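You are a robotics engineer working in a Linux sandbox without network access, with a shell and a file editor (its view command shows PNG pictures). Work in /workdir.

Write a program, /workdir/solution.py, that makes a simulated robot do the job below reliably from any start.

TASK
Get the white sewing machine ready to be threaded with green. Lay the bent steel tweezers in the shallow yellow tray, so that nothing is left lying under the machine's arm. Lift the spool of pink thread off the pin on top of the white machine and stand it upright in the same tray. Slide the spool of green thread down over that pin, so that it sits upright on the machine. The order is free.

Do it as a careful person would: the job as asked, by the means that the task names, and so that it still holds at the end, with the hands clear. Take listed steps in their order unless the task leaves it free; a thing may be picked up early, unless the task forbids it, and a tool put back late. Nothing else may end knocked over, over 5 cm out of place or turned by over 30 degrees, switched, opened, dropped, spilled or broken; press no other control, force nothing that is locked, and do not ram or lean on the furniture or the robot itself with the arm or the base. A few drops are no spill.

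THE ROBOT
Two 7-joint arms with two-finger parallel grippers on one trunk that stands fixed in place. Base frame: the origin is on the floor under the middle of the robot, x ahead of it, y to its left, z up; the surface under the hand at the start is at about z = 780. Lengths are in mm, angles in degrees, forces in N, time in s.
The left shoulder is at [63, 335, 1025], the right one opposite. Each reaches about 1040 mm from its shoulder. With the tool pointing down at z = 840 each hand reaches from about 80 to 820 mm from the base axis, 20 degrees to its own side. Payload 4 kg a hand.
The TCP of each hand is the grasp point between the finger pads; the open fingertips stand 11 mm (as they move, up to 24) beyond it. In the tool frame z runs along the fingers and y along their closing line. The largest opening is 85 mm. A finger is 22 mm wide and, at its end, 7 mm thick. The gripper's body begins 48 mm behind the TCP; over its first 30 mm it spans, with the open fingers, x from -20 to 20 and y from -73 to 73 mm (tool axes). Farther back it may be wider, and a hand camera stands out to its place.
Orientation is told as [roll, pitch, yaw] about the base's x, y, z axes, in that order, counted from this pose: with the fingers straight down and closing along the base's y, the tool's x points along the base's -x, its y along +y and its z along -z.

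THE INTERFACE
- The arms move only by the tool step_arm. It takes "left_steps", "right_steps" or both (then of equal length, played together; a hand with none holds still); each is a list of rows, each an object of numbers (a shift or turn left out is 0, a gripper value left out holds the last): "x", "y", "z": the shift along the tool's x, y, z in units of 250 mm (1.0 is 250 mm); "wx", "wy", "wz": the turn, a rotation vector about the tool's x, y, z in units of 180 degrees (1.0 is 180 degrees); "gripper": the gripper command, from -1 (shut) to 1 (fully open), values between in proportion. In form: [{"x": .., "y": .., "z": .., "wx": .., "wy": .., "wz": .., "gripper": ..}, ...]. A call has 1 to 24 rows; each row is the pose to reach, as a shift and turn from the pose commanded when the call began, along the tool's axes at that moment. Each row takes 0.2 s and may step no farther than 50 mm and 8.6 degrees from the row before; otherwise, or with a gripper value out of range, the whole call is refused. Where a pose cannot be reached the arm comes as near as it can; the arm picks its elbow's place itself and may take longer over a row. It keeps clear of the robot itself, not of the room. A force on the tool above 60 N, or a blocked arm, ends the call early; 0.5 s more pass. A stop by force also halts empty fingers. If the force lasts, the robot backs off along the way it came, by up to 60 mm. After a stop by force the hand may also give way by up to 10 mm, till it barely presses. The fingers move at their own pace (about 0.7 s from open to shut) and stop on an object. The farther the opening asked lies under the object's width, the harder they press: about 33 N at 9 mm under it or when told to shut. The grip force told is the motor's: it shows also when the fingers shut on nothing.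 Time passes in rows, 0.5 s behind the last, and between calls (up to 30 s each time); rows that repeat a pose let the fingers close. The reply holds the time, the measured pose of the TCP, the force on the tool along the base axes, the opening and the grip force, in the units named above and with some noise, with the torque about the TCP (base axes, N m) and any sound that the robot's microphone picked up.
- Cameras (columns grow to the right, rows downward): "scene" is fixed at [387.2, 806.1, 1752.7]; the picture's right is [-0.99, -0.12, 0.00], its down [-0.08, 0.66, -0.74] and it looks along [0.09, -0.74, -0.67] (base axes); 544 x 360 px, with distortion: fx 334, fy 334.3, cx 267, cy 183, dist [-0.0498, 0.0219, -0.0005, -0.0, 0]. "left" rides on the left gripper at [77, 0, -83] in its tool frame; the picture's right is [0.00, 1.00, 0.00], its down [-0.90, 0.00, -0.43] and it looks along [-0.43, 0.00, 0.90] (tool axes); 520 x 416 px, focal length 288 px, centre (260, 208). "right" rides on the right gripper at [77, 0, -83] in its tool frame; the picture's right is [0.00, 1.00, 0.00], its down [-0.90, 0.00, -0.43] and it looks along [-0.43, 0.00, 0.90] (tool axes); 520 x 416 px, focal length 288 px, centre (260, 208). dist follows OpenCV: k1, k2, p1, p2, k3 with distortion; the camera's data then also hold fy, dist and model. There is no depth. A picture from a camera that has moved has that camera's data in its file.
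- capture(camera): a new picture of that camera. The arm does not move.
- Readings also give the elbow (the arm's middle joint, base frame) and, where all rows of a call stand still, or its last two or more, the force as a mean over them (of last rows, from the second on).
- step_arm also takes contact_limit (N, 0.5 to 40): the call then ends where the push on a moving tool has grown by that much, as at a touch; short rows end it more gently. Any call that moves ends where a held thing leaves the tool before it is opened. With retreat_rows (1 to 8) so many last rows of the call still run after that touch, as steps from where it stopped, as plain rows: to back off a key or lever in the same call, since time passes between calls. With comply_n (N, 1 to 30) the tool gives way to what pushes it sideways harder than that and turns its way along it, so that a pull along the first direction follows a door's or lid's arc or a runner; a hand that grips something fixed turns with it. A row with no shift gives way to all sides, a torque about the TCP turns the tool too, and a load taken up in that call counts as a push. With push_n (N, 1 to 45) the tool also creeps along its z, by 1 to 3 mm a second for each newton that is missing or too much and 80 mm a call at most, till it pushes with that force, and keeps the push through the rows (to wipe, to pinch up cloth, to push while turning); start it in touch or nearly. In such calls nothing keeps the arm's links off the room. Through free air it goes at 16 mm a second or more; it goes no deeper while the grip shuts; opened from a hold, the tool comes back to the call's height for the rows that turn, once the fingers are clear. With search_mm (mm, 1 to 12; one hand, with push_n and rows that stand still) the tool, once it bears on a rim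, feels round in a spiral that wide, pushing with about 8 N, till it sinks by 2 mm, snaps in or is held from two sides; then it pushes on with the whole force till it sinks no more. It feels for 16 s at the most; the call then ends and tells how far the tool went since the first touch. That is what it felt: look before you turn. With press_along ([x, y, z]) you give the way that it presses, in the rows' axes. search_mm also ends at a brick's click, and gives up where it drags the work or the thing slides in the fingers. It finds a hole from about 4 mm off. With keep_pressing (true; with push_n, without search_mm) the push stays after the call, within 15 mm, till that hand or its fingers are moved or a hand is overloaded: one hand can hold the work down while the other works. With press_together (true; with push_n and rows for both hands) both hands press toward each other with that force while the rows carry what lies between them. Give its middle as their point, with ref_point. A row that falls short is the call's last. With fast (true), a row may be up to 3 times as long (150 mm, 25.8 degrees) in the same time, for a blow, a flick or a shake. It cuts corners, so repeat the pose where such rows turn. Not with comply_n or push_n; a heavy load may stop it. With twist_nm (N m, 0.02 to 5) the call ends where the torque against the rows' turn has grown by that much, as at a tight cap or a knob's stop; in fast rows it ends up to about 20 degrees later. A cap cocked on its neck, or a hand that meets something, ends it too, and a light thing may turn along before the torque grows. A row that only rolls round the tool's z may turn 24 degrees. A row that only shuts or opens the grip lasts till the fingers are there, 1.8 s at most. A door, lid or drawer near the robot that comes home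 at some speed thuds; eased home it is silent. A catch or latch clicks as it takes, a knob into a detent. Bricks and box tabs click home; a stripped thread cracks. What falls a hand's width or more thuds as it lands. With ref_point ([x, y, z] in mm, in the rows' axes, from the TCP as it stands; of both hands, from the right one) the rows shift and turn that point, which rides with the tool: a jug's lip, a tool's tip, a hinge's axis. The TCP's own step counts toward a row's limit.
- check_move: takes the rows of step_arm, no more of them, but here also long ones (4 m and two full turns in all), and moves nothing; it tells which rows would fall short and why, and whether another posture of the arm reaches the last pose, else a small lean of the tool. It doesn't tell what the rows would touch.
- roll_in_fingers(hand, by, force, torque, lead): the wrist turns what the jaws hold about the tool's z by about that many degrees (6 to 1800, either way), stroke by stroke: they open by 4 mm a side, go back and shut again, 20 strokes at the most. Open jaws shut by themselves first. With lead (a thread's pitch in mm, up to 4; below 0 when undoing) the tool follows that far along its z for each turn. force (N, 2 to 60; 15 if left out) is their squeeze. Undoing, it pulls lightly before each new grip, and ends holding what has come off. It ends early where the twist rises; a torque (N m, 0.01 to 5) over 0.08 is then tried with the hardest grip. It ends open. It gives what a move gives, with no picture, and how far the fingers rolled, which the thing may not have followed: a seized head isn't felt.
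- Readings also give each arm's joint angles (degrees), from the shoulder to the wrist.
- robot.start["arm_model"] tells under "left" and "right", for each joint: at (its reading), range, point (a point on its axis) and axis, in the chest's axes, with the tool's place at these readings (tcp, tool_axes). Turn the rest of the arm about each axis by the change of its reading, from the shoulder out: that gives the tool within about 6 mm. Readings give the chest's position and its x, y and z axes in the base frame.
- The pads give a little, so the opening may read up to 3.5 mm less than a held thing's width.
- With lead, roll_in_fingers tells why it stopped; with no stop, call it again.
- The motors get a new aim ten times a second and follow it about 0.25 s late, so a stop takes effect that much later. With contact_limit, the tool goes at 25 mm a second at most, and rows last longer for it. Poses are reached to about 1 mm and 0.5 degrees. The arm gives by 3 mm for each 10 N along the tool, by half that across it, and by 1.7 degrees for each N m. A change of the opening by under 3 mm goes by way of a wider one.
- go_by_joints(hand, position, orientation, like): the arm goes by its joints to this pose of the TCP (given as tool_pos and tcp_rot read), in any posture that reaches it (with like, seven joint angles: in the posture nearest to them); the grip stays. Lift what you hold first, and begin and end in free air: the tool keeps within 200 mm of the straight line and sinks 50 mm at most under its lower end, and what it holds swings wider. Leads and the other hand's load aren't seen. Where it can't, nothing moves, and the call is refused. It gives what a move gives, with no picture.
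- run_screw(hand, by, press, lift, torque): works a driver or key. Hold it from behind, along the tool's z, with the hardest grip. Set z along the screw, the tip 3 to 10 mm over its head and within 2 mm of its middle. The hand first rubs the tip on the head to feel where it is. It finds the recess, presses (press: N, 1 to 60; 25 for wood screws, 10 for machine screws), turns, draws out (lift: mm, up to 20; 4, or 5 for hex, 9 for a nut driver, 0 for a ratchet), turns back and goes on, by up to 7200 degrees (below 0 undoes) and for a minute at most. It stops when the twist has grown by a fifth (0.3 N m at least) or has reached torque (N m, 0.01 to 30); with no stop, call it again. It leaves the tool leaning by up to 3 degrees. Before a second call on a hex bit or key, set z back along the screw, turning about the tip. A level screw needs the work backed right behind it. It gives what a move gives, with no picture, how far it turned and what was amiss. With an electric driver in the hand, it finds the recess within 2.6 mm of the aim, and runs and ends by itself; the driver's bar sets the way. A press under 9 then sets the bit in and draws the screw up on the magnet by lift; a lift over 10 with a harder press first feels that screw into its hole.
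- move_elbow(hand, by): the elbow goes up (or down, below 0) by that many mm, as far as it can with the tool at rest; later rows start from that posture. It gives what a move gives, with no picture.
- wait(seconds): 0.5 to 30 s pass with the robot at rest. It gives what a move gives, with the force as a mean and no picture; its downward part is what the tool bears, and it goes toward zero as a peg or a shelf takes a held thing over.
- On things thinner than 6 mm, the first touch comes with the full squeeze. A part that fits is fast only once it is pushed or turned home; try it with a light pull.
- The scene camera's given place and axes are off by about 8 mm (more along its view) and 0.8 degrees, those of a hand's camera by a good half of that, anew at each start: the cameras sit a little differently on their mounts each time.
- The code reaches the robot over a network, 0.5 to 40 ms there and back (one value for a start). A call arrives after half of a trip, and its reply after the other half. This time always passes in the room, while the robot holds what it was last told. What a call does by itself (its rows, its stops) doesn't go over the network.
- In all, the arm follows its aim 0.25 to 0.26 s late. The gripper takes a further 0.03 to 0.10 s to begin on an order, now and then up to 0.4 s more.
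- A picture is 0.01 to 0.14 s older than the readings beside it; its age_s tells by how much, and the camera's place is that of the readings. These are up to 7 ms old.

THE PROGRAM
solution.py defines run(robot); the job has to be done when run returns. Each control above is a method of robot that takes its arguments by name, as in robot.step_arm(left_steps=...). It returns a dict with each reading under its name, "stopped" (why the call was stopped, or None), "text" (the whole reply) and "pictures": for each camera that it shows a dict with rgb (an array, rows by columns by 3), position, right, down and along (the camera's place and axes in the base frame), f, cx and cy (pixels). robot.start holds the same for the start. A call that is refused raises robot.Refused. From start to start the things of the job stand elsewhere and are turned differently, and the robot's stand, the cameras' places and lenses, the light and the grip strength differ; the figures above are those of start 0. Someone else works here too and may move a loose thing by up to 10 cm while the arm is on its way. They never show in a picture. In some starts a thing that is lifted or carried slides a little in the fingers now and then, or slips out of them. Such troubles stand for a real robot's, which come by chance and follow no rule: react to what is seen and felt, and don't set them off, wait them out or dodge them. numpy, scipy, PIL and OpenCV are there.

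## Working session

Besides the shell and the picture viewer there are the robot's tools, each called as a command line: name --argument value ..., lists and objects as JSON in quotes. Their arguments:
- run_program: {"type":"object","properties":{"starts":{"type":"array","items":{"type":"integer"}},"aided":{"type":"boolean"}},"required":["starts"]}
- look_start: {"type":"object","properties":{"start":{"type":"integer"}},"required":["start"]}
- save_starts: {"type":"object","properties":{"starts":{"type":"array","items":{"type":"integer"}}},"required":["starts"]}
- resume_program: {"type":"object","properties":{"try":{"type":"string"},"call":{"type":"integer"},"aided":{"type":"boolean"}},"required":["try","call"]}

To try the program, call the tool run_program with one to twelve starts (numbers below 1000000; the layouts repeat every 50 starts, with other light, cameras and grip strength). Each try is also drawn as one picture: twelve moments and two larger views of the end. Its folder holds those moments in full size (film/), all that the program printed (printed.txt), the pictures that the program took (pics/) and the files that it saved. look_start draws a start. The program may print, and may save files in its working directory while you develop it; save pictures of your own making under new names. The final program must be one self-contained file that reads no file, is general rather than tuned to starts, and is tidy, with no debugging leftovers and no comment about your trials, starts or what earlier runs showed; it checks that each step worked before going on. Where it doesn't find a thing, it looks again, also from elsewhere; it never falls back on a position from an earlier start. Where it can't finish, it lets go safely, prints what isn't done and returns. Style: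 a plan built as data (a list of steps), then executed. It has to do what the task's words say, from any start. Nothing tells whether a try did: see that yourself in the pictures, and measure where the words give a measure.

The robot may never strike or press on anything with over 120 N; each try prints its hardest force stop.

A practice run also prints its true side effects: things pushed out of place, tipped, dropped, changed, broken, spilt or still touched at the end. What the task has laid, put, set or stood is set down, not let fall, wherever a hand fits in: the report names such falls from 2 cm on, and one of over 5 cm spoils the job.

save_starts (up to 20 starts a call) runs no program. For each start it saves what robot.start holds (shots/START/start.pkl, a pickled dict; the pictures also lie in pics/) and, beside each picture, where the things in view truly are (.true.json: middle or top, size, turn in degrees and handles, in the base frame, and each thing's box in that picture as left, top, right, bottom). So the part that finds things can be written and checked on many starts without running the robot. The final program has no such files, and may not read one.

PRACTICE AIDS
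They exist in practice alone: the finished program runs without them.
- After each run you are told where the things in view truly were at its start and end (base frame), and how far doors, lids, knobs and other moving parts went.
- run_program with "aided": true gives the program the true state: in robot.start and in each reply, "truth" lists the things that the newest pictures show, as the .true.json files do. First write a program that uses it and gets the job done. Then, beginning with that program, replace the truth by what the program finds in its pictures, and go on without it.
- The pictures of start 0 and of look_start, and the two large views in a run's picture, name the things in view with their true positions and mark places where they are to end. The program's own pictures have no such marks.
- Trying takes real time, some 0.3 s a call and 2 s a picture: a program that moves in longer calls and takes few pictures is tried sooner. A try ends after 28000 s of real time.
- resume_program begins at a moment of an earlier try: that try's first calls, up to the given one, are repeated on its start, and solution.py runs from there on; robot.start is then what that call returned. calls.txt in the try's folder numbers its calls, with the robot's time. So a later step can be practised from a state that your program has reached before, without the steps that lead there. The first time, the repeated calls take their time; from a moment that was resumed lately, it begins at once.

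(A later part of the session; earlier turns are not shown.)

run_program --starts '[500,503,506,509,510,513,517,519,522,526,531,536]' --aided true

```text
start 500: the program ran to its end; ended at 316 s after 151 calls; force stops 0; side effects: spool pink was dropped, not set down; spool green was dropped, not set down; picture: runs/069_start500/film.png
truly, at the start (base frame, mm): bent tweezers middle [818.0, 24.0, 865.0], turned 62.0 degrees; empty parts tray top [520.0, 280.0, 782.0], turned -90.0 degrees; thread spool middle [852.0, -105.0, 1093.0], turned 96.0 degrees; thread spool middle [352.0, 61.0, 801.0], turned 13.0 degrees; front machine spool pin top [852.0, -105.0, 1071.0], turned -90.0 degrees
truly, at the end (base frame, mm): bent tweezers middle [523.0, 283.0, 787.0], turned 57.0 degrees; empty parts tray top [520.0, 280.0, 782.0], turned -90.0 degrees; thread spool middle [531.0, 242.0, 804.0], turned -150.0 degrees; thread spool middle [853.0, -105.0, 1093.0], turned -148.0 degrees; front machine spool pin top [852.0, -105.0, 1071.0], turned -90.0 degrees
truly, parts that move: front machine stitch dial turns from 0 (shut) to 180 (open) degrees: 0 at the start, 0 to 0 on the way, 0 at the end; front machine bobbin winder slides from 0 (shut) to 10 (open) mm: 0 at the start, 0 to 0 on the way, 0 at the end; front machine stitch length dial turns from 0 (shut) to 120 (open) degrees: 40 at the start, 40 to 40 on the way, 40 at the end; front machine tension dial turns from 0 (shut) to 200 (open) degrees: 80 at the start, 80 to 80 on the way, 80 at the end; front machine handwheel turns from 0 (shut) to 360 (open) degrees: -0 at the start, -0 to -0 on the way, -0 at the end; front machine reverse lever slides from 0 (shut) to 13 (open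) mm: -0 at the start, -0 to -0 on the way, -0 at the end; tweezers leg turns from 0 (shut) to 3 (open) degrees: -0 at the start, -0 to 3.1 on the way, -0 at the end; front machine presser foot slides from 0 (shut) to 9 (open) mm: -0 at the start, -0 to -0 on the way, -0 at the end
the fingers lost the pink spool. the fingers lost the green spool. The job is done.

start 503: the program ran to its end; ended at 447 s after 215 calls; force stops 0; side effects: spool green was dropped, not set down; spool pink was dropped, not set down; picture: runs/069_start503/film.png
truly, at the start (base frame, mm): bent tweezers middle [718.0, -76.0, 865.0], turned 62.0 degrees; empty parts tray top [420.0, 180.0, 782.0], turned -90.0 degrees; thread spool middle [752.0, -205.0, 1093.0], turned 96.0 degrees; thread spool middle [457.0, -79.0, 801.0], turned 158.0 degrees; front machine spool pin top [752.0, -205.0, 1071.0], turned -90.0 degrees; front machine stitch dial middle [646.0, -208.0, 1010.0], turned to 0.0 degrees (shut 0.0, open 180.0); front machine bobbin winder middle [706.0, -178.0, 1076.0], slid to 0.0 (shut 0.0, open 10.0); front machine tension dial middle [708.0, -62.0, 1073.0], turned to 80.0 degrees (shut 0.0, open 200.0); thread from the spool middle [745.0, -112.0, 1071.0]; front machine stitch length dial middle [646.0, -208.0, 944.0], turned to 40.0 degrees (shut 0.0, open 120.0)
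truly, at the end (base frame, mm): empty parts tray top [418.0, 178.0, 782.0], turned -90.0 degrees; thread spool middle [753.0, -206.0, 1093.0], turned -175.0 degrees; front machine spool pin top [752.0, -205.0, 1071.0], turned -90.0 degrees; front machine bobbin winder middle [706.0, -178.0, 1076.0], slid to 0.0 (shut 0.0, open 10.0); front machine stitch dial middle [646.0, -208.0, 1010.0], turned to 0.0 degrees (shut 0.0, open 180.0); front machine tension dial middle [708.0, -62.0, 1073.0], turned to 80.0 degrees (shut 0.0, open 200.0); front machine stitch length dial middle [646.0, -208.0, 944.0], turned to 40.0 degrees (shut 0.0, open 120.0)
truly, parts that move: front machine stitch dial turns from 0 (shut) to 180 (open) degrees: 0 at the start, 0 to 0 on the way, 0 at the end; front machine bobbin winder slides from 0 (shut) to 10 (open) mm: 0 at the start, 0 to 0 on the way, 0 at the end; front machine tension dial turns from 0 (shut) to 200 (open) degrees: 80 at the start, 80 to 80 on the way, 80 at the end; front machine stitch length dial turns from 0 (shut) to 120 (open) degrees: 40 at the start, 40 to 40 on the way, 40 at the end; front machine handwheel turns from 0 (shut) to 360 (open) degrees: -0 at the start, -0 to -0 on the way, 0 at the end; front machine reverse lever slides from 0 (shut) to 13 (open) mm: -0 at the start, -0 to -0 on the way, -0 at the end; tweezers leg turns from 0 (shut) to 3 (open) degrees: -0 at the start, -0 to 3.1 on the way, -0 at the end; front machine presser foot slides from 0 (shut) to 9 (open) mm: -0 at the start, -0 to -0 on the way, -0 at the end
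the fingers lost the pink spool. the fingers lost the green spool. the green spool has to be laid down and taken anew. the fingers lost the green spool. the green spool has to be laid down and taken anew. The job is done.

start 506: the program ran to its end; ended at 511 s after 262 calls; force stops 0; side effects: tweezers was dropped, not set down; picture: runs/069_start506/film.png
truly, at the start (base frame, mm): bent tweezers middle [668.0, -126.0, 865.0], turned 62.0 degrees; empty parts tray top [370.0, 130.0, 782.0], turned -90.0 degrees; thread spool middle [702.0, -255.0, 1093.0], turned 96.0 degrees; thread spool middle [274.0, -88.0, 801.0], turned 149.0 degrees; front machine spool pin top [702.0, -255.0, 1071.0], turned -90.0 degrees; front machine stitch dial middle [596.0, -258.0, 1010.0], turned to 0.0 degrees (shut 0.0, open 180.0); front machine bobbin winder middle [656.0, -228.0, 1076.0], slid to 0.0 (shut 0.0, open 10.0); front machine tension dial middle [658.0, -112.0, 1073.0], turned to 80.0 degrees (shut 0.0, open 200.0); front machine stitch length dial middle [596.0, -258.0, 944.0], turned to 40.0 degrees (shut 0.0, open 120.0)
truly, at the end (base frame, mm): bent tweezers middle [370.0, 131.0, 787.0], turned 124.0 degrees; empty parts tray top [370.0, 131.0, 782.0], turned -90.0 degrees; thread spool middle [383.0, 164.0, 804.0], turned -131.0 degrees; thread spool middle [703.0, -255.0, 1093.0], turned 7.0 degrees; front machine spool pin top [702.0, -255.0, 1071.0], turned -90.0 degrees; front machine tension dial middle [658.0, -112.0, 1073.0], turned to 80.0 degrees (shut 0.0, open 200.0); front machine bobbin winder middle [656.0, -228.0, 1076.0], slid to 0.0 (shut 0.0, open 10.0); front machine stitch dial middle [596.0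, -258.0, 1010.0], turned to 0.0 degrees (shut 0.0, open 180.0); front machine stitch length dial middle [596.0, -258.0, 944.0], turned to 40.0 degrees (shut 0.0, open 120.0); front machine handwheel middle [666.0, -328.0, 1000.0], turned to -0.0 degrees (shut 0.0, open 360.0)
truly, parts that move: front machine stitch dial turns from 0 (shut) to 180 (open) degrees: 0 at the start, 0 to 0 on the way, 0 at the end; front machine bobbin winder slides from 0 (shut) to 10 (open) mm: 0 at the start, 0 to 0 on the way, 0 at the end; front machine tension dial turns from 0 (shut) to 200 (open) degrees: 80 at the start, 80 to 80 on the way, 80 at the end; front machine stitch length dial turns from 0 (shut) to 120 (open) degrees: 40 at the start, 40 to 40 on the way, 40 at the end; front machine handwheel turns from 0 (shut) to 360 (open) degrees: -0 at the start, -0 to -0 on the way, -0 at the end; front machine reverse lever slides from 0 (shut) to 13 (open) mm: -0 at the start, -0 to -0 on the way, -0 at the end; tweezers leg turns from 0 (shut) to 3 (open) degrees: -0 at the start, -0 to 3.1 on the way, -0 at the end; front machine bobbin cover slides from 0 (shut) to 32 (open) mm: 0 at the start, 0 to 0 on the way, 0 at the end
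the fingers lost the tweezers. the fingers lost the pink spool. the fingers missed the green spool. the fingers lost the green spool. The job is done.

start 509: the program ran to its end; ended at 1906 s after 969 calls; force stops 0; side effects: spool green tipped; spool pink tipped; spool pink on the floor; spool green was dropped, not set down; spool pink was dropped, not set down; tweezers was dropped, not set down; picture: runs/069_start509/film.png
truly, at the start (base frame, mm): bent tweezers middle [668.0, -26.0, 865.0], turned 62.0 degrees; empty parts tray top [370.0, 230.0, 782.0], turned -90.0 degrees; thread spool middle [702.0, -155.0, 1093.0], turned 96.0 degrees; thread spool middle [203.0, 87.0, 801.0], turned -93.0 degrees; front machine spool pin top [702.0, -155.0, 1071.0], turned -90.0 degrees; front machine bobbin winder middle [656.0, -128.0, 1076.0], slid to 0.0 (shut 0.0, open 10.0); front machine stitch dial middle [596.0, -158.0, 1010.0], turned to 0.0 degrees (shut 0.0, open 180.0); front machine tension dial middle [658.0, -12.0, 1073.0], turned to 80.0 degrees (shut 0.0, open 200.0); front machine take-up lever middle [641.0, 31.0, 1047.0], slid to 0.0 (shut 0.0, open 46.0); front machine stitch length dial middle [596.0, -158.0, 944.0], turned to 40.0 degrees (shut 0.0, open 120.0); front machine handwheel middle [666.0, -228.0, 1000.0], turned to -0.0 degrees (shut 0.0, open 360.0); front machine reverse lever middle [595.0, -158.0, 890.0], slid to -0.0 (shut 0.0, open 13.0)
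truly, at the end (base frame, mm): empty parts tray top [370.0, 230.0, 782.0], turned -90.0 degrees; thread spool middle [186.0, 115.0, 60.0], turned 175.0 degrees; front machine spool pin top [702.0, -155.0, 1071.0], turned -90.0 degrees; front machine bobbin winder middle [656.0, -128.0, 1076.0], slid to 0.0 (shut 0.0, open 10.0); front machine stitch dial middle [596.0, -158.0, 1010.0], turned to 0.0 degrees (shut 0.0, open 180.0); front machine tension dial middle [658.0, -12.0, 1073.0], turned to 80.0 degrees (shut 0.0, open 200.0); front machine take-up lever middle [641.0, 31.0, 1047.0], slid to 0.0 (shut 0.0, open 46.0); front machine stitch length dial middle [596.0, -158.0, 944.0], turned to 40.0 degrees (shut 0.0, open 120.0); front machine handwheel middle [666.0, -228.0, 1000.0], turned to -0.0 degrees (shut 0.0, open 360.0)
truly, parts that move: front machine bobbin winder slides from 0 (shut) to 10 (open) mm: 0 at the start, 0 to 0 on the way, 0 at the end; front machine stitch dial turns from 0 (shut) to 180 (open) degrees: 0 at the start, 0 to 0 on the way, 0 at the end; front machine tension dial turns from 0 (shut) to 200 (open) degrees: 80 at the start, 80 to 80 on the way, 80 at the end; front machine take-up lever slides from 0 (shut) to 46 (open) mm: 0 at the start, 0 to 0 on the way, 0 at the end; front machine stitch length dial turns from 0 (shut) to 120 (open) degrees: 40 at the start, 40 to 40 on the way, 40 at the end; front machine handwheel turns from 0 (shut) to 360 (open) degrees: -0 at the start, -0 to -0 on the way, -0 at the end; front machine reverse lever slides from 0 (shut) to 13 (open) mm: -0 at the start, -0 to -0 on the way, -0 at the end; tweezers leg turns from 0 (shut) to 3 (open) degrees: -0 at the start, -0 to 3.1 on the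 way, -0 at the end
the fingers lost the tweezers. the fingers lost the tweezers. the fingers lost the tweezers. the fingers lost the pink spool. Cannot stand the pink spool in the tray: there is no sight of the pink spool. the fingers lost the green spool. the green spool has to be laid down and taken anew. the fingers lost the green spool. Cannot slide the green spool over the pin: there is no sight of the green spool. Cannot stand the pink spool in the tray: there is no sight of the pink spool. Cannot slide the green spool over the pin: there is no sight of the green spool. Cannot stand the pink spool in the tray: there is no sight of the pink spool. Cannot slide the green spool over the pin: there is no sight of the green spool. Not done: stand the pink spool in the tray; slide the green spool over the pin.

start 510: the program ran to its end; ended at 1702 s after 900 calls; force stops 0; side effects: spool green tipped; spool pink tipped; spool green on the floor; spool pink on the floor; spool green was dropped, not set down; spool pink was dropped, not set down; picture: runs/069_start510/film.png
truly, at the start (base frame, mm): bent tweezers middle [718.0, -176.0, 865.0], turned 62.0 degrees; empty parts tray top [420.0, 80.0, 782.0], turned -90.0 degrees; thread spool middle [752.0, -305.0, 1093.0], turned 96.0 degrees; thread spool middle [317.0, -152.0, 801.0], turned 28.0 degrees; front machine spool pin top [752.0, -305.0, 1071.0], turned -90.0 degrees; front machine stitch dial middle [646.0, -308.0, 1010.0], turned to 0.0 degrees (shut 0.0, open 180.0); front machine tension dial middle [708.0, -162.0, 1073.0], turned to 80.0 degrees (shut 0.0, open 200.0); front machine bobbin winder middle [706.0, -278.0, 1076.0], slid to 0.0 (shut 0.0, open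 10.0)
truly, at the end (base frame, mm): bent tweezers middle [424.0, 84.0, 787.0], turned 51.0 degrees; empty parts tray top [423.0, 85.0, 782.0], turned -95.0 degrees; thread spool middle [268.0, -299.0, 14.0], turned -107.0 degrees; front machine spool pin top [752.0, -305.0, 1071.0], turned -90.0 degrees; front machine tension dial middle [708.0, -162.0, 1073.0], turned to 80.0 degrees (shut 0.0, open 200.0); front machine bobbin winder middle [706.0, -278.0, 1076.0], slid to -0.0 (shut 0.0, open 10.0); front machine stitch dial middle [646.0, -308.0, 1010.0], turned to -0.0 degrees (shut 0.0, open 180.0)
truly, parts that move: front machine stitch dial turns from 0 (shut) to 180 (open) degrees: 0 at the start, 0 to 0 on the way, -0 at the end; front machine tension dial turns from 0 (shut) to 200 (open) degrees: 80 at the start, 80 to 80 on the way, 80 at the end; front machine bobbin winder slides from 0 (shut) to 10 (open) mm: 0 at the start, 0 to 0 on the way, -0 at the end; front machine stitch length dial turns from 0 (shut) to 120 (open) degrees: 40 at the start, 40 to 40 on the way, 40 at the end; front machine reverse lever slides from 0 (shut) to 13 (open) mm: -0 at the start, -0 to -0 on the way, -0 at the end; tweezers leg turns from 0 (shut) to 3 (open) degrees: -0 at the start, -0 to 3.1 on the way, -0 at the end; front machine handwheel turns from 0 (shut) to 360 (open) degrees: -0 at the start, -0 to -0 on the way, -0 at the end; front machine bobbin cover slides from 0 (shut) to 32 (open) mm: 0 at the start, 0 to 0 on the way, 0 at the end
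the fingers lost the tweezers. the fingers lost the tweezers. the fingers lost the pink spool. Cannot stand the pink spool in the tray: there is no sight of the pink spool. the fingers lost the green spool. Cannot slide the green spool over the pin: there is no sight of the green spool. Cannot stand the pink spool in the tray: there is no sight of the pink spool. Cannot slide the green spool over the pin: there is no sight of the green spool. Cannot stand the pink spool in the tray: there is no sight of the pink spool. Cannot slide the green spool over the pin: there is no sight of the green spool. Not done: stand the pink spool in the tray; slide the green spool over the pin.

start 513: the program did not end by itself; ended at 263 s after 131 calls; force stops 0; side effects: the physics blew up; spare machine is still touched; spare machine tension dial is still touched; spool green was dragged, not carried; picture: runs/069_start513/film.png
truly, at the start (base frame, mm): bent tweezers middle [968.0, -25.0, 865.0], turned 62.0 degrees; empty parts tray top [670.0, 230.0, 782.0], turned -90.0 degrees; thread spool middle [1002.0, -155.0, 1093.0], turned 96.0 degrees; thread spool middle [655.0, -27.0, 801.0], turned -92.0 degrees; front machine spool pin top [1002.0, -155.0, 1071.0], turned -90.0 degrees
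truly, parts that move: front machine stitch dial turns from 0 (shut) to 180 (open) degrees: 0 at the start, 0 to 0 on the way, 0 at the end; front machine bobbin winder slides from 0 (shut) to 10 (open) mm: 0 at the start, 0 to 0 on the way, 0 at the end; front machine tension dial turns from 0 (shut) to 200 (open) degrees: 80 at the start, 80 to 80 on the way, 80 at the end; front machine stitch length dial turns from 0 (shut) to 120 (open) degrees: 40 at the start, 40 to 40 on the way, 40 at the end; front machine handwheel turns from 0 (shut) to 360 (open) degrees: -0 at the start, -0 to -0 on the way, -0 at the end; front machine reverse lever slides from 0 (shut) to 13 (open) mm: -0 at the start, -0 to -0 on the way, -0 at the end; tweezers leg turns from 0 (shut) to 3 (open) degrees: -0 at the start, -0 to 3.1 on the way, -0 at the end; front machine threader grip turns from 0 (shut) to 10 (open) degrees: -0 at the start, -0 to -0 on the way, -0 at the end
the fingers lost the tweezers. the fingers lost the tweezers. the fingers lost the pink spool. the pink spool has to be laid down and taken anew.

start 517: the program ran to its end; ended at 446 s after 215 calls; force stops 0; side effects: spool pink was dropped, not set down; spool green was dropped, not set down; picture: runs/069_start517/film.png
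truly, at the start (base frame, mm): bent tweezers middle [818.0, -76.0, 865.0], turned 62.0 degrees; empty parts tray top [520.0, 180.0, 782.0], turned -90.0 degrees; thread spool middle [852.0, -205.0, 1093.0], turned 96.0 degrees; thread spool middle [393.0, 193.0, 801.0], turned 37.0 degrees; front machine spool pin top [852.0, -205.0, 1071.0], turned -90.0 degrees
truly, at the end (base frame, mm): bent tweezers middle [520.0, 179.0, 783.0], turned 58.0 degrees; empty parts tray top [519.0, 181.0, 782.0], turned -90.0 degrees; thread spool middle [508.0, 216.0, 804.0], turned -139.0 degrees; thread spool middle [853.0, -205.0, 1093.0], turned -3.0 degrees; front machine spool pin top [852.0, -205.0, 1071.0], turned -90.0 degrees
truly, parts that move: front machine stitch dial turns from 0 (shut) to 180 (open) degrees: 0 at the start, 0 to 0 on the way, 0 at the end; front machine bobbin winder slides from 0 (shut) to 10 (open) mm: 0 at the start, 0 to 0 on the way, 0 at the end; front machine stitch length dial turns from 0 (shut) to 120 (open) degrees: 40 at the start, 40 to 40 on the way, 40 at the end; front machine tension dial turns from 0 (shut) to 200 (open) degrees: 80 at the start, 80 to 80.3 on the way, 80.3 at the end; front machine handwheel turns from 0 (shut) to 360 (open) degrees: -0 at the start, -0 to -0 on the way, -0 at the end; front machine reverse lever slides from 0 (shut) to 13 (open) mm: -0 at the start, -0 to -0 on the way, -0 at the end; tweezers leg turns from 0 (shut) to 3 (open) degrees: -0 at the start, -0 to 3.1 on the way, -0 at the end; rear machine stitch dial turns from 0 (shut) to 180 (open) degrees: 0 at the start, 0 to 0 on the way, 0 at the end
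the fingers lost the tweezers. the fingers lost the pink spool. the pink spool has to be laid down and taken anew. the fingers missed the pink spool. the fingers lost the green spool. The job is done.

start 519: the program ran to its end; ended at 456 s after 225 calls; force stops 0; side effects: spool green was dropped, not set down; spool pink was dropped, not set down; picture: runs/069_start519/film.png
truly, at the start (base frame, mm): bent tweezers middle [768.0, -25.0, 865.0], turned 62.0 degrees; empty parts tray top [470.0, 230.0, 782.0], turned -90.0 degrees; thread spool middle [802.0, -155.0, 1093.0], turned 96.0 degrees; thread spool middle [397.0, -105.0, 801.0], turned -46.0 degrees; front machine spool pin top [802.0, -155.0, 1071.0], turned -90.0 degrees; front machine stitch dial middle [696.0, -158.0, 1010.0], turned to 0.0 degrees (shut 0.0, open 180.0); front machine bobbin winder middle [756.0, -128.0, 1076.0], slid to 0.0 (shut 0.0, open 10.0)
truly, at the end (base frame, mm): bent tweezers middle [468.0, 228.0, 783.0], turned -124.0 degrees; empty parts tray top [470.0, 230.0, 782.0], turned -90.0 degrees; thread spool middle [484.0, 196.0, 804.0], turned 65.0 degrees; thread spool middle [803.0, -155.0, 1093.0], turned 5.0 degrees; front machine spool pin top [802.0, -155.0, 1071.0], turned -90.0 degrees; front machine stitch dial middle [696.0, -158.0, 1010.0], turned to 0.0 degrees (shut 0.0, open 180.0); front machine bobbin winder middle [756.0, -128.0, 1076.0], slid to 0.0 (shut 0.0, open 10.0)
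truly, parts that move: front machine stitch dial turns from 0 (shut) to 180 (open) degrees: 0 at the start, 0 to 0 on the way, 0 at the end; front machine bobbin winder slides from 0 (shut) to 10 (open) mm: 0 at the start, 0 to 0 on the way, 0 at the end; front machine stitch length dial turns from 0 (shut) to 120 (open) degrees: 40 at the start, 40 to 40 on the way, 40 at the end; front machine tension dial turns from 0 (shut) to 200 (open) degrees: 80 at the start, 80 to 80 on the way, 80 at the end; front machine handwheel turns from 0 (shut) to 360 (open) degrees: -0 at the start, -0 to -0 on the way, -0 at the end; front machine reverse lever slides from 0 (shut) to 13 (open) mm: -0 at the start, -0 to -0 on the way, -0 at the end; tweezers leg turns from 0 (shut) to 3 (open) degrees: -0 at the start, -0 to 3.1 on the way, -0 at the end; front machine presser foot slides from 0 (shut) to 9 (open) mm: -0 at the start, -0 to -0 on the way, -0 at the end
the fingers lost the tweezers. the fingers missed the tweezers. the fingers lost the pink spool. the fingers lost the green spool. The job is done.

start 522: the program ran to its end; ended at 738 s after 349 calls; force stops 0; side effects: spool green was dropped, not set down; spool pink was dropped, not set down; picture: runs/069_start522/film.png
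truly, at the start (base frame, mm): bent tweezers middle [668.0, -126.0, 865.0], turned 62.0 degrees; empty parts tray top [370.0, 130.0, 782.0], turned -90.0 degrees; thread spool middle [702.0, -255.0, 1093.0], turned 96.0 degrees; thread spool middle [236.0, 136.0, 801.0], turned 78.0 degrees; front machine spool pin top [702.0, -255.0, 1071.0], turned -90.0 degrees; front machine tension dial middle [658.0, -112.0, 1073.0], turned to 80.0 degrees (shut 0.0, open 200.0); front machine take-up lever middle [641.0, -69.0, 1047.0], slid to 0.0 (shut 0.0, open 46.0); front machine bobbin winder middle [656.0, -228.0, 1076.0], slid to 0.0 (shut 0.0, open 10.0); front machine stitch dial middle [596.0, -258.0, 1010.0], turned to 0.0 degrees (shut 0.0, open 180.0); front machine stitch length dial middle [596.0, -258.0, 944.0], turned to 40.0 degrees (shut 0.0, open 120.0)
truly, at the end (base frame, mm): bent tweezers middle [379.0, 136.0, 783.0], turned 55.0 degrees; empty parts tray top [376.0, 137.0, 782.0], turned -92.0 degrees; thread spool middle [368.0, 172.0, 804.0], turned 52.0 degrees; thread spool middle [702.0, -254.0, 1093.0], turned -60.0 degrees; front machine spool pin top [702.0, -255.0, 1071.0], turned -90.0 degrees; front machine tension dial middle [658.0, -112.0, 1073.0], turned to 80.0 degrees (shut 0.0, open 200.0); front machine bobbin winder middle [656.0, -228.0, 1076.0], slid to 0.0 (shut 0.0, open 10.0); front machine stitch dial middle [596.0, -258.0, 1010.0], turned to 0.0 degrees (shut 0.0, open 180.0); front machine stitch length dial middle [596.0, -258.0, 944.0], turned to 40.0 degrees (shut 0.0, open 120.0); front machine handwheel middle [666.0, -328.0, 1000.0], turned to 0.0 degrees (shut 0.0, open 360.0)
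truly, parts that move: front machine tension dial turns from 0 (shut) to 200 (open) degrees: 80 at the start, 80 to 80 on the way, 80 at the end; front machine take-up lever slides from 0 (shut) to 46 (open) mm: 0 at the start, 0 to 0 on the way, 0 at the end; front machine bobbin winder slides from 0 (shut) to 10 (open) mm: 0 at the start, 0 to 0 on the way, 0 at the end; front machine stitch dial turns from 0 (shut) to 180 (open) degrees: 0 at the start, 0 to 0 on the way, 0 at the end; front machine stitch length dial turns from 0 (shut) to 120 (open) degrees: 40 at the start, 40 to 40 on the way, 40 at the end; front machine handwheel turns from 0 (shut) to 360 (open) degrees: -0 at the start, -0 to -0 on the way, 0 at the end; front machine reverse lever slides from 0 (shut) to 13 (open) mm: -0 at the start, -0 to -0 on the way, -0 at the end; tweezers leg turns from 0 (shut) to 3 (open) degrees: -0 at the start, -0 to 3.1 on the way, -0 at the end
the fingers lost the tweezers. the fingers lost the pink spool. the fingers lost the green spool. the green spool has to be laid down and taken anew. the green spool has to be laid down and taken anew. the fingers lost the green spool. there is no clear way to the green spool. there is no clear way to the green spool. the green spool has to be laid down and taken anew. the fingers missed the green spool. The job is done.

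start 526: the program ran to its end; ended at 1499 s after 777 calls; force stops 0; side effects: spool pink tipped; spool pink was dropped, not set down; picture: runs/069_start526/film.png
truly, at the start (base frame, mm): bent tweezers middle [668.0, -225.0, 865.0], turned 62.0 degrees; empty parts tray top [370.0, 30.0, 782.0], turned -90.0 degrees; thread spool middle [702.0, -355.0, 1093.0], turned 96.0 degrees; thread spool middle [220.0, -121.0, 801.0], turned 159.0 degrees; front machine spool pin top [702.0, -355.0, 1071.0], turned -90.0 degrees; cotton swatch middle [533.0, 397.0, 780.0]; denim swatch middle [523.0, 256.0, 781.0]; duster middle [675.0, 313.0, 781.0]; marking chalk middle [521.0, 539.0, 783.0], turned -20.0 degrees; thimble middle [700.0, 450.0, 790.0], turned -90.0 degrees; calico swatch middle [524.0, 117.0, 780.0]; lint brush middle [630.0, 121.0, 784.0], turned -78.0 degrees; front machine stitch dial middle [596.0, -358.0, 1010.0], turned to 0.0 degrees (shut 0.0, open 180.0); broken plastic bobbin middle [725.0, 210.0, 786.0], turned -60.0 degrees; empty bobbin middle [720.0, 180.0, 786.0], turned -90.0 degrees; front machine bobbin winder middle [656.0, -328.0, 1076.0], slid to 0.0 (shut 0.0, open 10.0)
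truly, at the end (base frame, mm): empty parts tray top [374.0, 33.0, 782.0], turned -90.0 degrees; thread spool middle [728.0, -189.0, 903.0], turned 104.0 degrees; thread spool middle [701.0, -355.0, 1093.0], turned 145.0 degrees; front machine spool pin top [702.0, -355.0, 1071.0], turned -90.0 degrees; front machine tension dial middle [658.0, -212.0, 1073.0], turned to 80.0 degrees (shut 0.0, open 200.0); front machine bobbin winder middle [656.0, -328.0, 1076.0], slid to 0.0 (shut 0.0, open 10.0); front machine stitch dial middle [596.0, -358.0, 1010.0], turned to 0.0 degrees (shut 0.0, open 180.0)
truly, parts that move: front machine stitch dial turns from 0 (shut) to 180 (open) degrees: 0 at the start, 0 to 0 on the way, 0 at the end; front machine bobbin winder slides from 0 (shut) to 10 (open) mm: 0 at the start, 0 to 0 on the way, 0 at the end; front machine tension dial turns from 0 (shut) to 200 (open) degrees: 80 at the start, 80 to 80 on the way, 80 at the end; front machine stitch length dial turns from 0 (shut) to 120 (open) degrees: 40 at the start, 40 to 40 on the way, 40 at the end; front machine reverse lever slides from 0 (shut) to 13 (open) mm: -0 at the start, -0 to -0 on the way, -0 at the end; tweezers leg turns from 0 (shut) to 3 (open) degrees: -0 at the start, -0 to 3.1 on the way, -0 at the end; front machine presser foot slides from 0 (shut) to 9 (open) mm: -0 at the start, -0 to -0 on the way, -0 at the end; front machine handwheel turns from 0 (shut) to 360 (open) degrees: -0 at the start, -0 to -0 on the way, -0 at the end
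the fingers lost the tweezers. the fingers lost the pink spool. Cannot stand the pink spool in the tray: there is no sight of the pink spool. there is no clear way to the place. there is no clear way to the place. there is no clear way to the place. there is no clear way to the place. there is no clear way to the place. Cannot stand the pink spool in the tray: there is no sight of the pink spool. there is no clear way to the place. there is no clear way to the place. there is no clear way to the place. there is no clear way to the place. there is no clear way to the place. Cannot stand the pink spool in the tray: there is no sight of the pink spool. the fingers lost the green spool. the green spool has to be laid down and taken anew. Not done: stand the pink spool in the tray.

start 531: the program ran to its end; ended at 568 s after 289 calls; force stops 0; side effects: spool green tipped; spool green was dropped, not set down; spool pink was dropped, not set down; thread spool was let fall 33 cm into its place; picture: runs/069_start531/film.png
truly, at the start (base frame, mm): bent tweezers middle [768.0, -126.0, 865.0], turned 62.0 degrees; empty parts tray top [470.0, 130.0, 782.0], turned -90.0 degrees; thread spool middle [802.0, -255.0, 1093.0], turned 96.0 degrees; thread spool middle [454.0, -250.0, 801.0], turned -153.0 degrees; front machine spool pin top [802.0, -255.0, 1071.0], turned -90.0 degrees
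truly, at the end (base frame, mm): bent tweezers middle [463.0, 128.0, 783.0], turned 60.0 degrees; empty parts tray top [470.0, 131.0, 782.0], turned -90.0 degrees; thread spool middle [481.0, 101.0, 804.0], turned -32.0 degrees; thread spool middle [659.0, -185.0, 801.0], turned 173.0 degrees; front machine spool pin top [802.0, -255.0, 1071.0], turned -90.0 degrees; front machine tension dial middle [758.0, -112.0, 1073.0], turned to 80.0 degrees (shut 0.0, open 200.0); front machine stitch dial middle [696.0, -258.0, 1010.0], turned to 0.0 degrees (shut 0.0, open 180.0); front machine bobbin winder middle [756.0, -228.0, 1076.0], slid to 0.0 (shut 0.0, open 10.0)
truly, parts that move: front machine tension dial turns from 0 (shut) to 200 (open) degrees: 80 at the start, 80 to 80 on the way, 80 at the end; front machine stitch dial turns from 0 (shut) to 180 (open) degrees: 0 at the start, 0 to 0 on the way, 0 at the end; front machine bobbin winder slides from 0 (shut) to 10 (open) mm: 0 at the start, 0 to 0 on the way, 0 at the end; front machine stitch length dial turns from 0 (shut) to 120 (open) degrees: 40 at the start, 40 to 40 on the way, 40 at the end; front machine reverse lever slides from 0 (shut) to 13 (open) mm: -0 at the start, -0 to -0 on the way, -0 at the end; front machine handwheel turns from 0 (shut) to 360 (open) degrees: -0 at the start, -0 to -0 on the way, 0 at the end; tweezers leg turns from 0 (shut) to 3 (open) degrees: -0 at the start, -0 to 3.1 on the way, -0 at the end; front machine presser foot slides from 0 (shut) to 9 (open) mm: -0 at the start, -0 to -0 on the way, -0 at the end
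the fingers lost the tweezers. the fingers lost the tweezers. the fingers lost the pink spool. the pink spool has to be laid down and taken anew. the fingers missed the green spool. the fingers lost the green spool. the fingers lost the green spool. there is no clear way to the green spool. there is no clear way to the green spool. there is no clear way to the green spool. there is no clear way to the green spool. there is no clear way to the green spool. there is no clear way to the green spool. there is no clear way to the green spool. there is no clear way to the green spool. there is no clear way to the green spool. there is no clear way to the green spool. there is no clear way to the green spool. there is no clear way to the green spool. Not done: slide the green spool over the pin.

start 536: the program ran to its end; ended at 415 s after 198 calls; force stops 0; side effects: tweezers was dropped, not set down; spool pink was dropped, not set down; picture: runs/069_start536/film.png
truly, at the start (base frame, mm): bent tweezers middle [718.0, -76.0, 865.0], turned 62.0 degrees; empty parts tray top [420.0, 180.0, 782.0], turned -90.0 degrees; thread spool middle [752.0, -205.0, 1093.0], turned 96.0 degrees; thread spool middle [284.0, -44.0, 801.0], turned -5.0 degrees; front machine spool pin top [752.0, -205.0, 1071.0], turned -90.0 degrees; front machine stitch dial middle [646.0, -208.0, 1010.0], turned to 0.0 degrees (shut 0.0, open 180.0); front machine bobbin winder middle [706.0, -178.0, 1076.0], slid to 0.0 (shut 0.0, open 10.0); front machine tension dial middle [708.0, -62.0, 1073.0], turned to 80.0 degrees (shut 0.0, open 200.0); front machine stitch length dial middle [646.0, -208.0, 944.0], turned to 40.0 degrees (shut 0.0, open 120.0)
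truly, at the end (base frame, mm): bent tweezers middle [418.0, 175.0, 787.0], turned 57.0 degrees; empty parts tray top [420.0, 180.0, 782.0], turned -90.0 degrees; thread spool middle [407.0, 214.0, 804.0], turned -41.0 degrees; thread spool middle [753.0, -205.0, 1093.0], turned -123.0 degrees; front machine spool pin top [752.0, -205.0, 1071.0], turned -90.0 degrees; front machine bobbin winder middle [706.0, -178.0, 1076.0], slid to 0.0 (shut 0.0, open 10.0); front machine stitch dial middle [646.0, -208.0, 1010.0], turned to 0.0 degrees (shut 0.0, open 180.0); front machine tension dial middle [708.0, -62.0, 1073.0], turned to 80.0 degrees (shut 0.0, open 200.0); front machine stitch length dial middle [646.0, -208.0, 944.0], turned to 40.0 degrees (shut 0.0, open 120.0)
truly, parts that move: front machine stitch dial turns from 0 (shut) to 180 (open) degrees: 0 at the start, 0 to 0 on the way, 0 at the end; front machine bobbin winder slides from 0 (shut) to 10 (open) mm: 0 at the start, 0 to 0 on the way, 0 at the end; front machine tension dial turns from 0 (shut) to 200 (open) degrees: 80 at the start, 80 to 80 on the way, 80 at the end; front machine stitch length dial turns from 0 (shut) to 120 (open) degrees: 40 at the start, 40 to 40 on the way, 40 at the end; front machine handwheel turns from 0 (shut) to 360 (open) degrees: -0 at the start, -0 to -0 on the way, -0 at the end; front machine reverse lever slides from 0 (shut) to 13 (open) mm: -0 at the start, -0 to -0 on the way, -0 at the end; tweezers leg turns from 0 (shut) to 3 (open) degrees: -0 at the start, -0 to 3.1 on the way, -0 at the end; front machine presser foot slides from 0 (shut) to 9 (open) mm: -0 at the start, -0 to -0 on the way, -0 at the end
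the fingers lost the tweezers. the fingers lost the pink spool. the fingers lost the pink spool. the fingers lost the green spool. The job is done.
```

```bash
cd /workdir; ls; cat mk.sh tr.sh; wc -l dev/*.py
```

```text
bird.py
cal.py
cal2.py
cand_068.py
clutter.py
dev
dev_024
dev_044
dev_046
dev_048
dev_056
dev_068
final_048.py
final_056.py
g1.txt
held2.pkl
heldcases.pkl
lay.py
lg.py
mk.sh
mock.py
mont.py
mounts.pkl
mounts0.pkl
mounts1.pkl
mountsA0.pkl
mountsA1.pkl
p1.txt
pics
runs
sh.py
shots
solution.py
start0
t1.py
t1.txt
t2.py
t2.txt
t3.py
t4.py
t5.py
t6.py
t7.py
t8.py
tab.py
tl.py
tm.py
tm2.py
tm3.py
tm4.py
tr.sh
tv1.py
tv10.py
tv11.py
tv12.py
tv13.py
tv14.py
tv15.py
tv16.py
tv17.py
tv18.py
tv19.py
tv2.pkl
tv2.py
tv20.py
tv21.py
tv21_0.pkl
tv21_0a.pkl
tv21_1.pkl
tv21_1a.pkl
tv22.py
tv23.py
tv24.py
tv24_0.pkl
tv24_1.pkl
tv25.py
tv26.py
tv27.py
tv28.py
tv29.py
tv3.py
tv30.py
tv4.py
tv5.py
tv6.py
tv7.py
tv8.py
tv9.py
twcases.pkl
vd.py
vt.py
z.py
#!/bin/bash
cd /workdir; cat dev/a_head.py dev/b_arm.py dev/c_see.py dev/d_find.py dev/e_job.py "$@" > solution.py; python3 -c "import solution"
#!/bin/bash
# compact trace: tr.sh run [from [to]] (robot seconds)
python3 - "$@" <<'P'
import sys,re
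run=sys.argv[1]; a=float(sys.argv[2]) if len(sys.argv)>2 else 0; b=float(sys.argv[3]) if len(sys.argv)>3 else 1e9
t=0; out=[]
for l in open('/workdir/runs/%s/trace.txt'%run):
    l=l.rstrip()
    m=re.match(r' *(\d+\.\d) (\w+)',l)
    if m: t=float(m[1])
    if not a<=t<=b: continue
    l=re.sub(r'cpu [\d.]+|stopped in row|\(right hand\): the force on the tool changed by as much as was asked; the|\(right hand\):|; the commanded pose.*?(?=\[|$)|cost -?\d+|call \d+|gap 8\d\.\d|->','',l)
    l=re.sub(r'(\d)\.(?=[ \]])',r'\1',l); l=re.sub(r'-0(?=[ \]])','0',l); l=re.sub(r' +',' ',l).replace('[ ','[').replace(' ]',']').strip()
    if m and m[2]=='locate' and 'FAIL' not in l: continue
    if m and m[2] in('travel','approach'): out.append('\n' if m[2]=='travel' else ' ')
    out.append(l+'; ')
print(''.join(out))
P
   182 dev/a_head.py
   214 dev/b_arm.py
   176 dev/c_see.py
   303 dev/d_find.py
    14 dev/e1.py
    16 dev/e2.py
    68 dev/e3.py
    68 dev/e4.py
    18 dev/e5.py
    86 dev/e6.py
   671 dev/e_job.py
     8 dev/go0.py
    40 dev/kin.py
    58 dev/lib0.py
    22 dev/r1.py
    22 dev/r2.py
    13 dev/x_draw.py
    72 dev/x_log.py
    12 dev/x_res.py
    14 dev/x_stage.py
    23 dev/x_stage2.py
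    21 dev/x_stage3.py
    34 dev/x_stress.py
    25 dev/x_views.py
  2180 total
```

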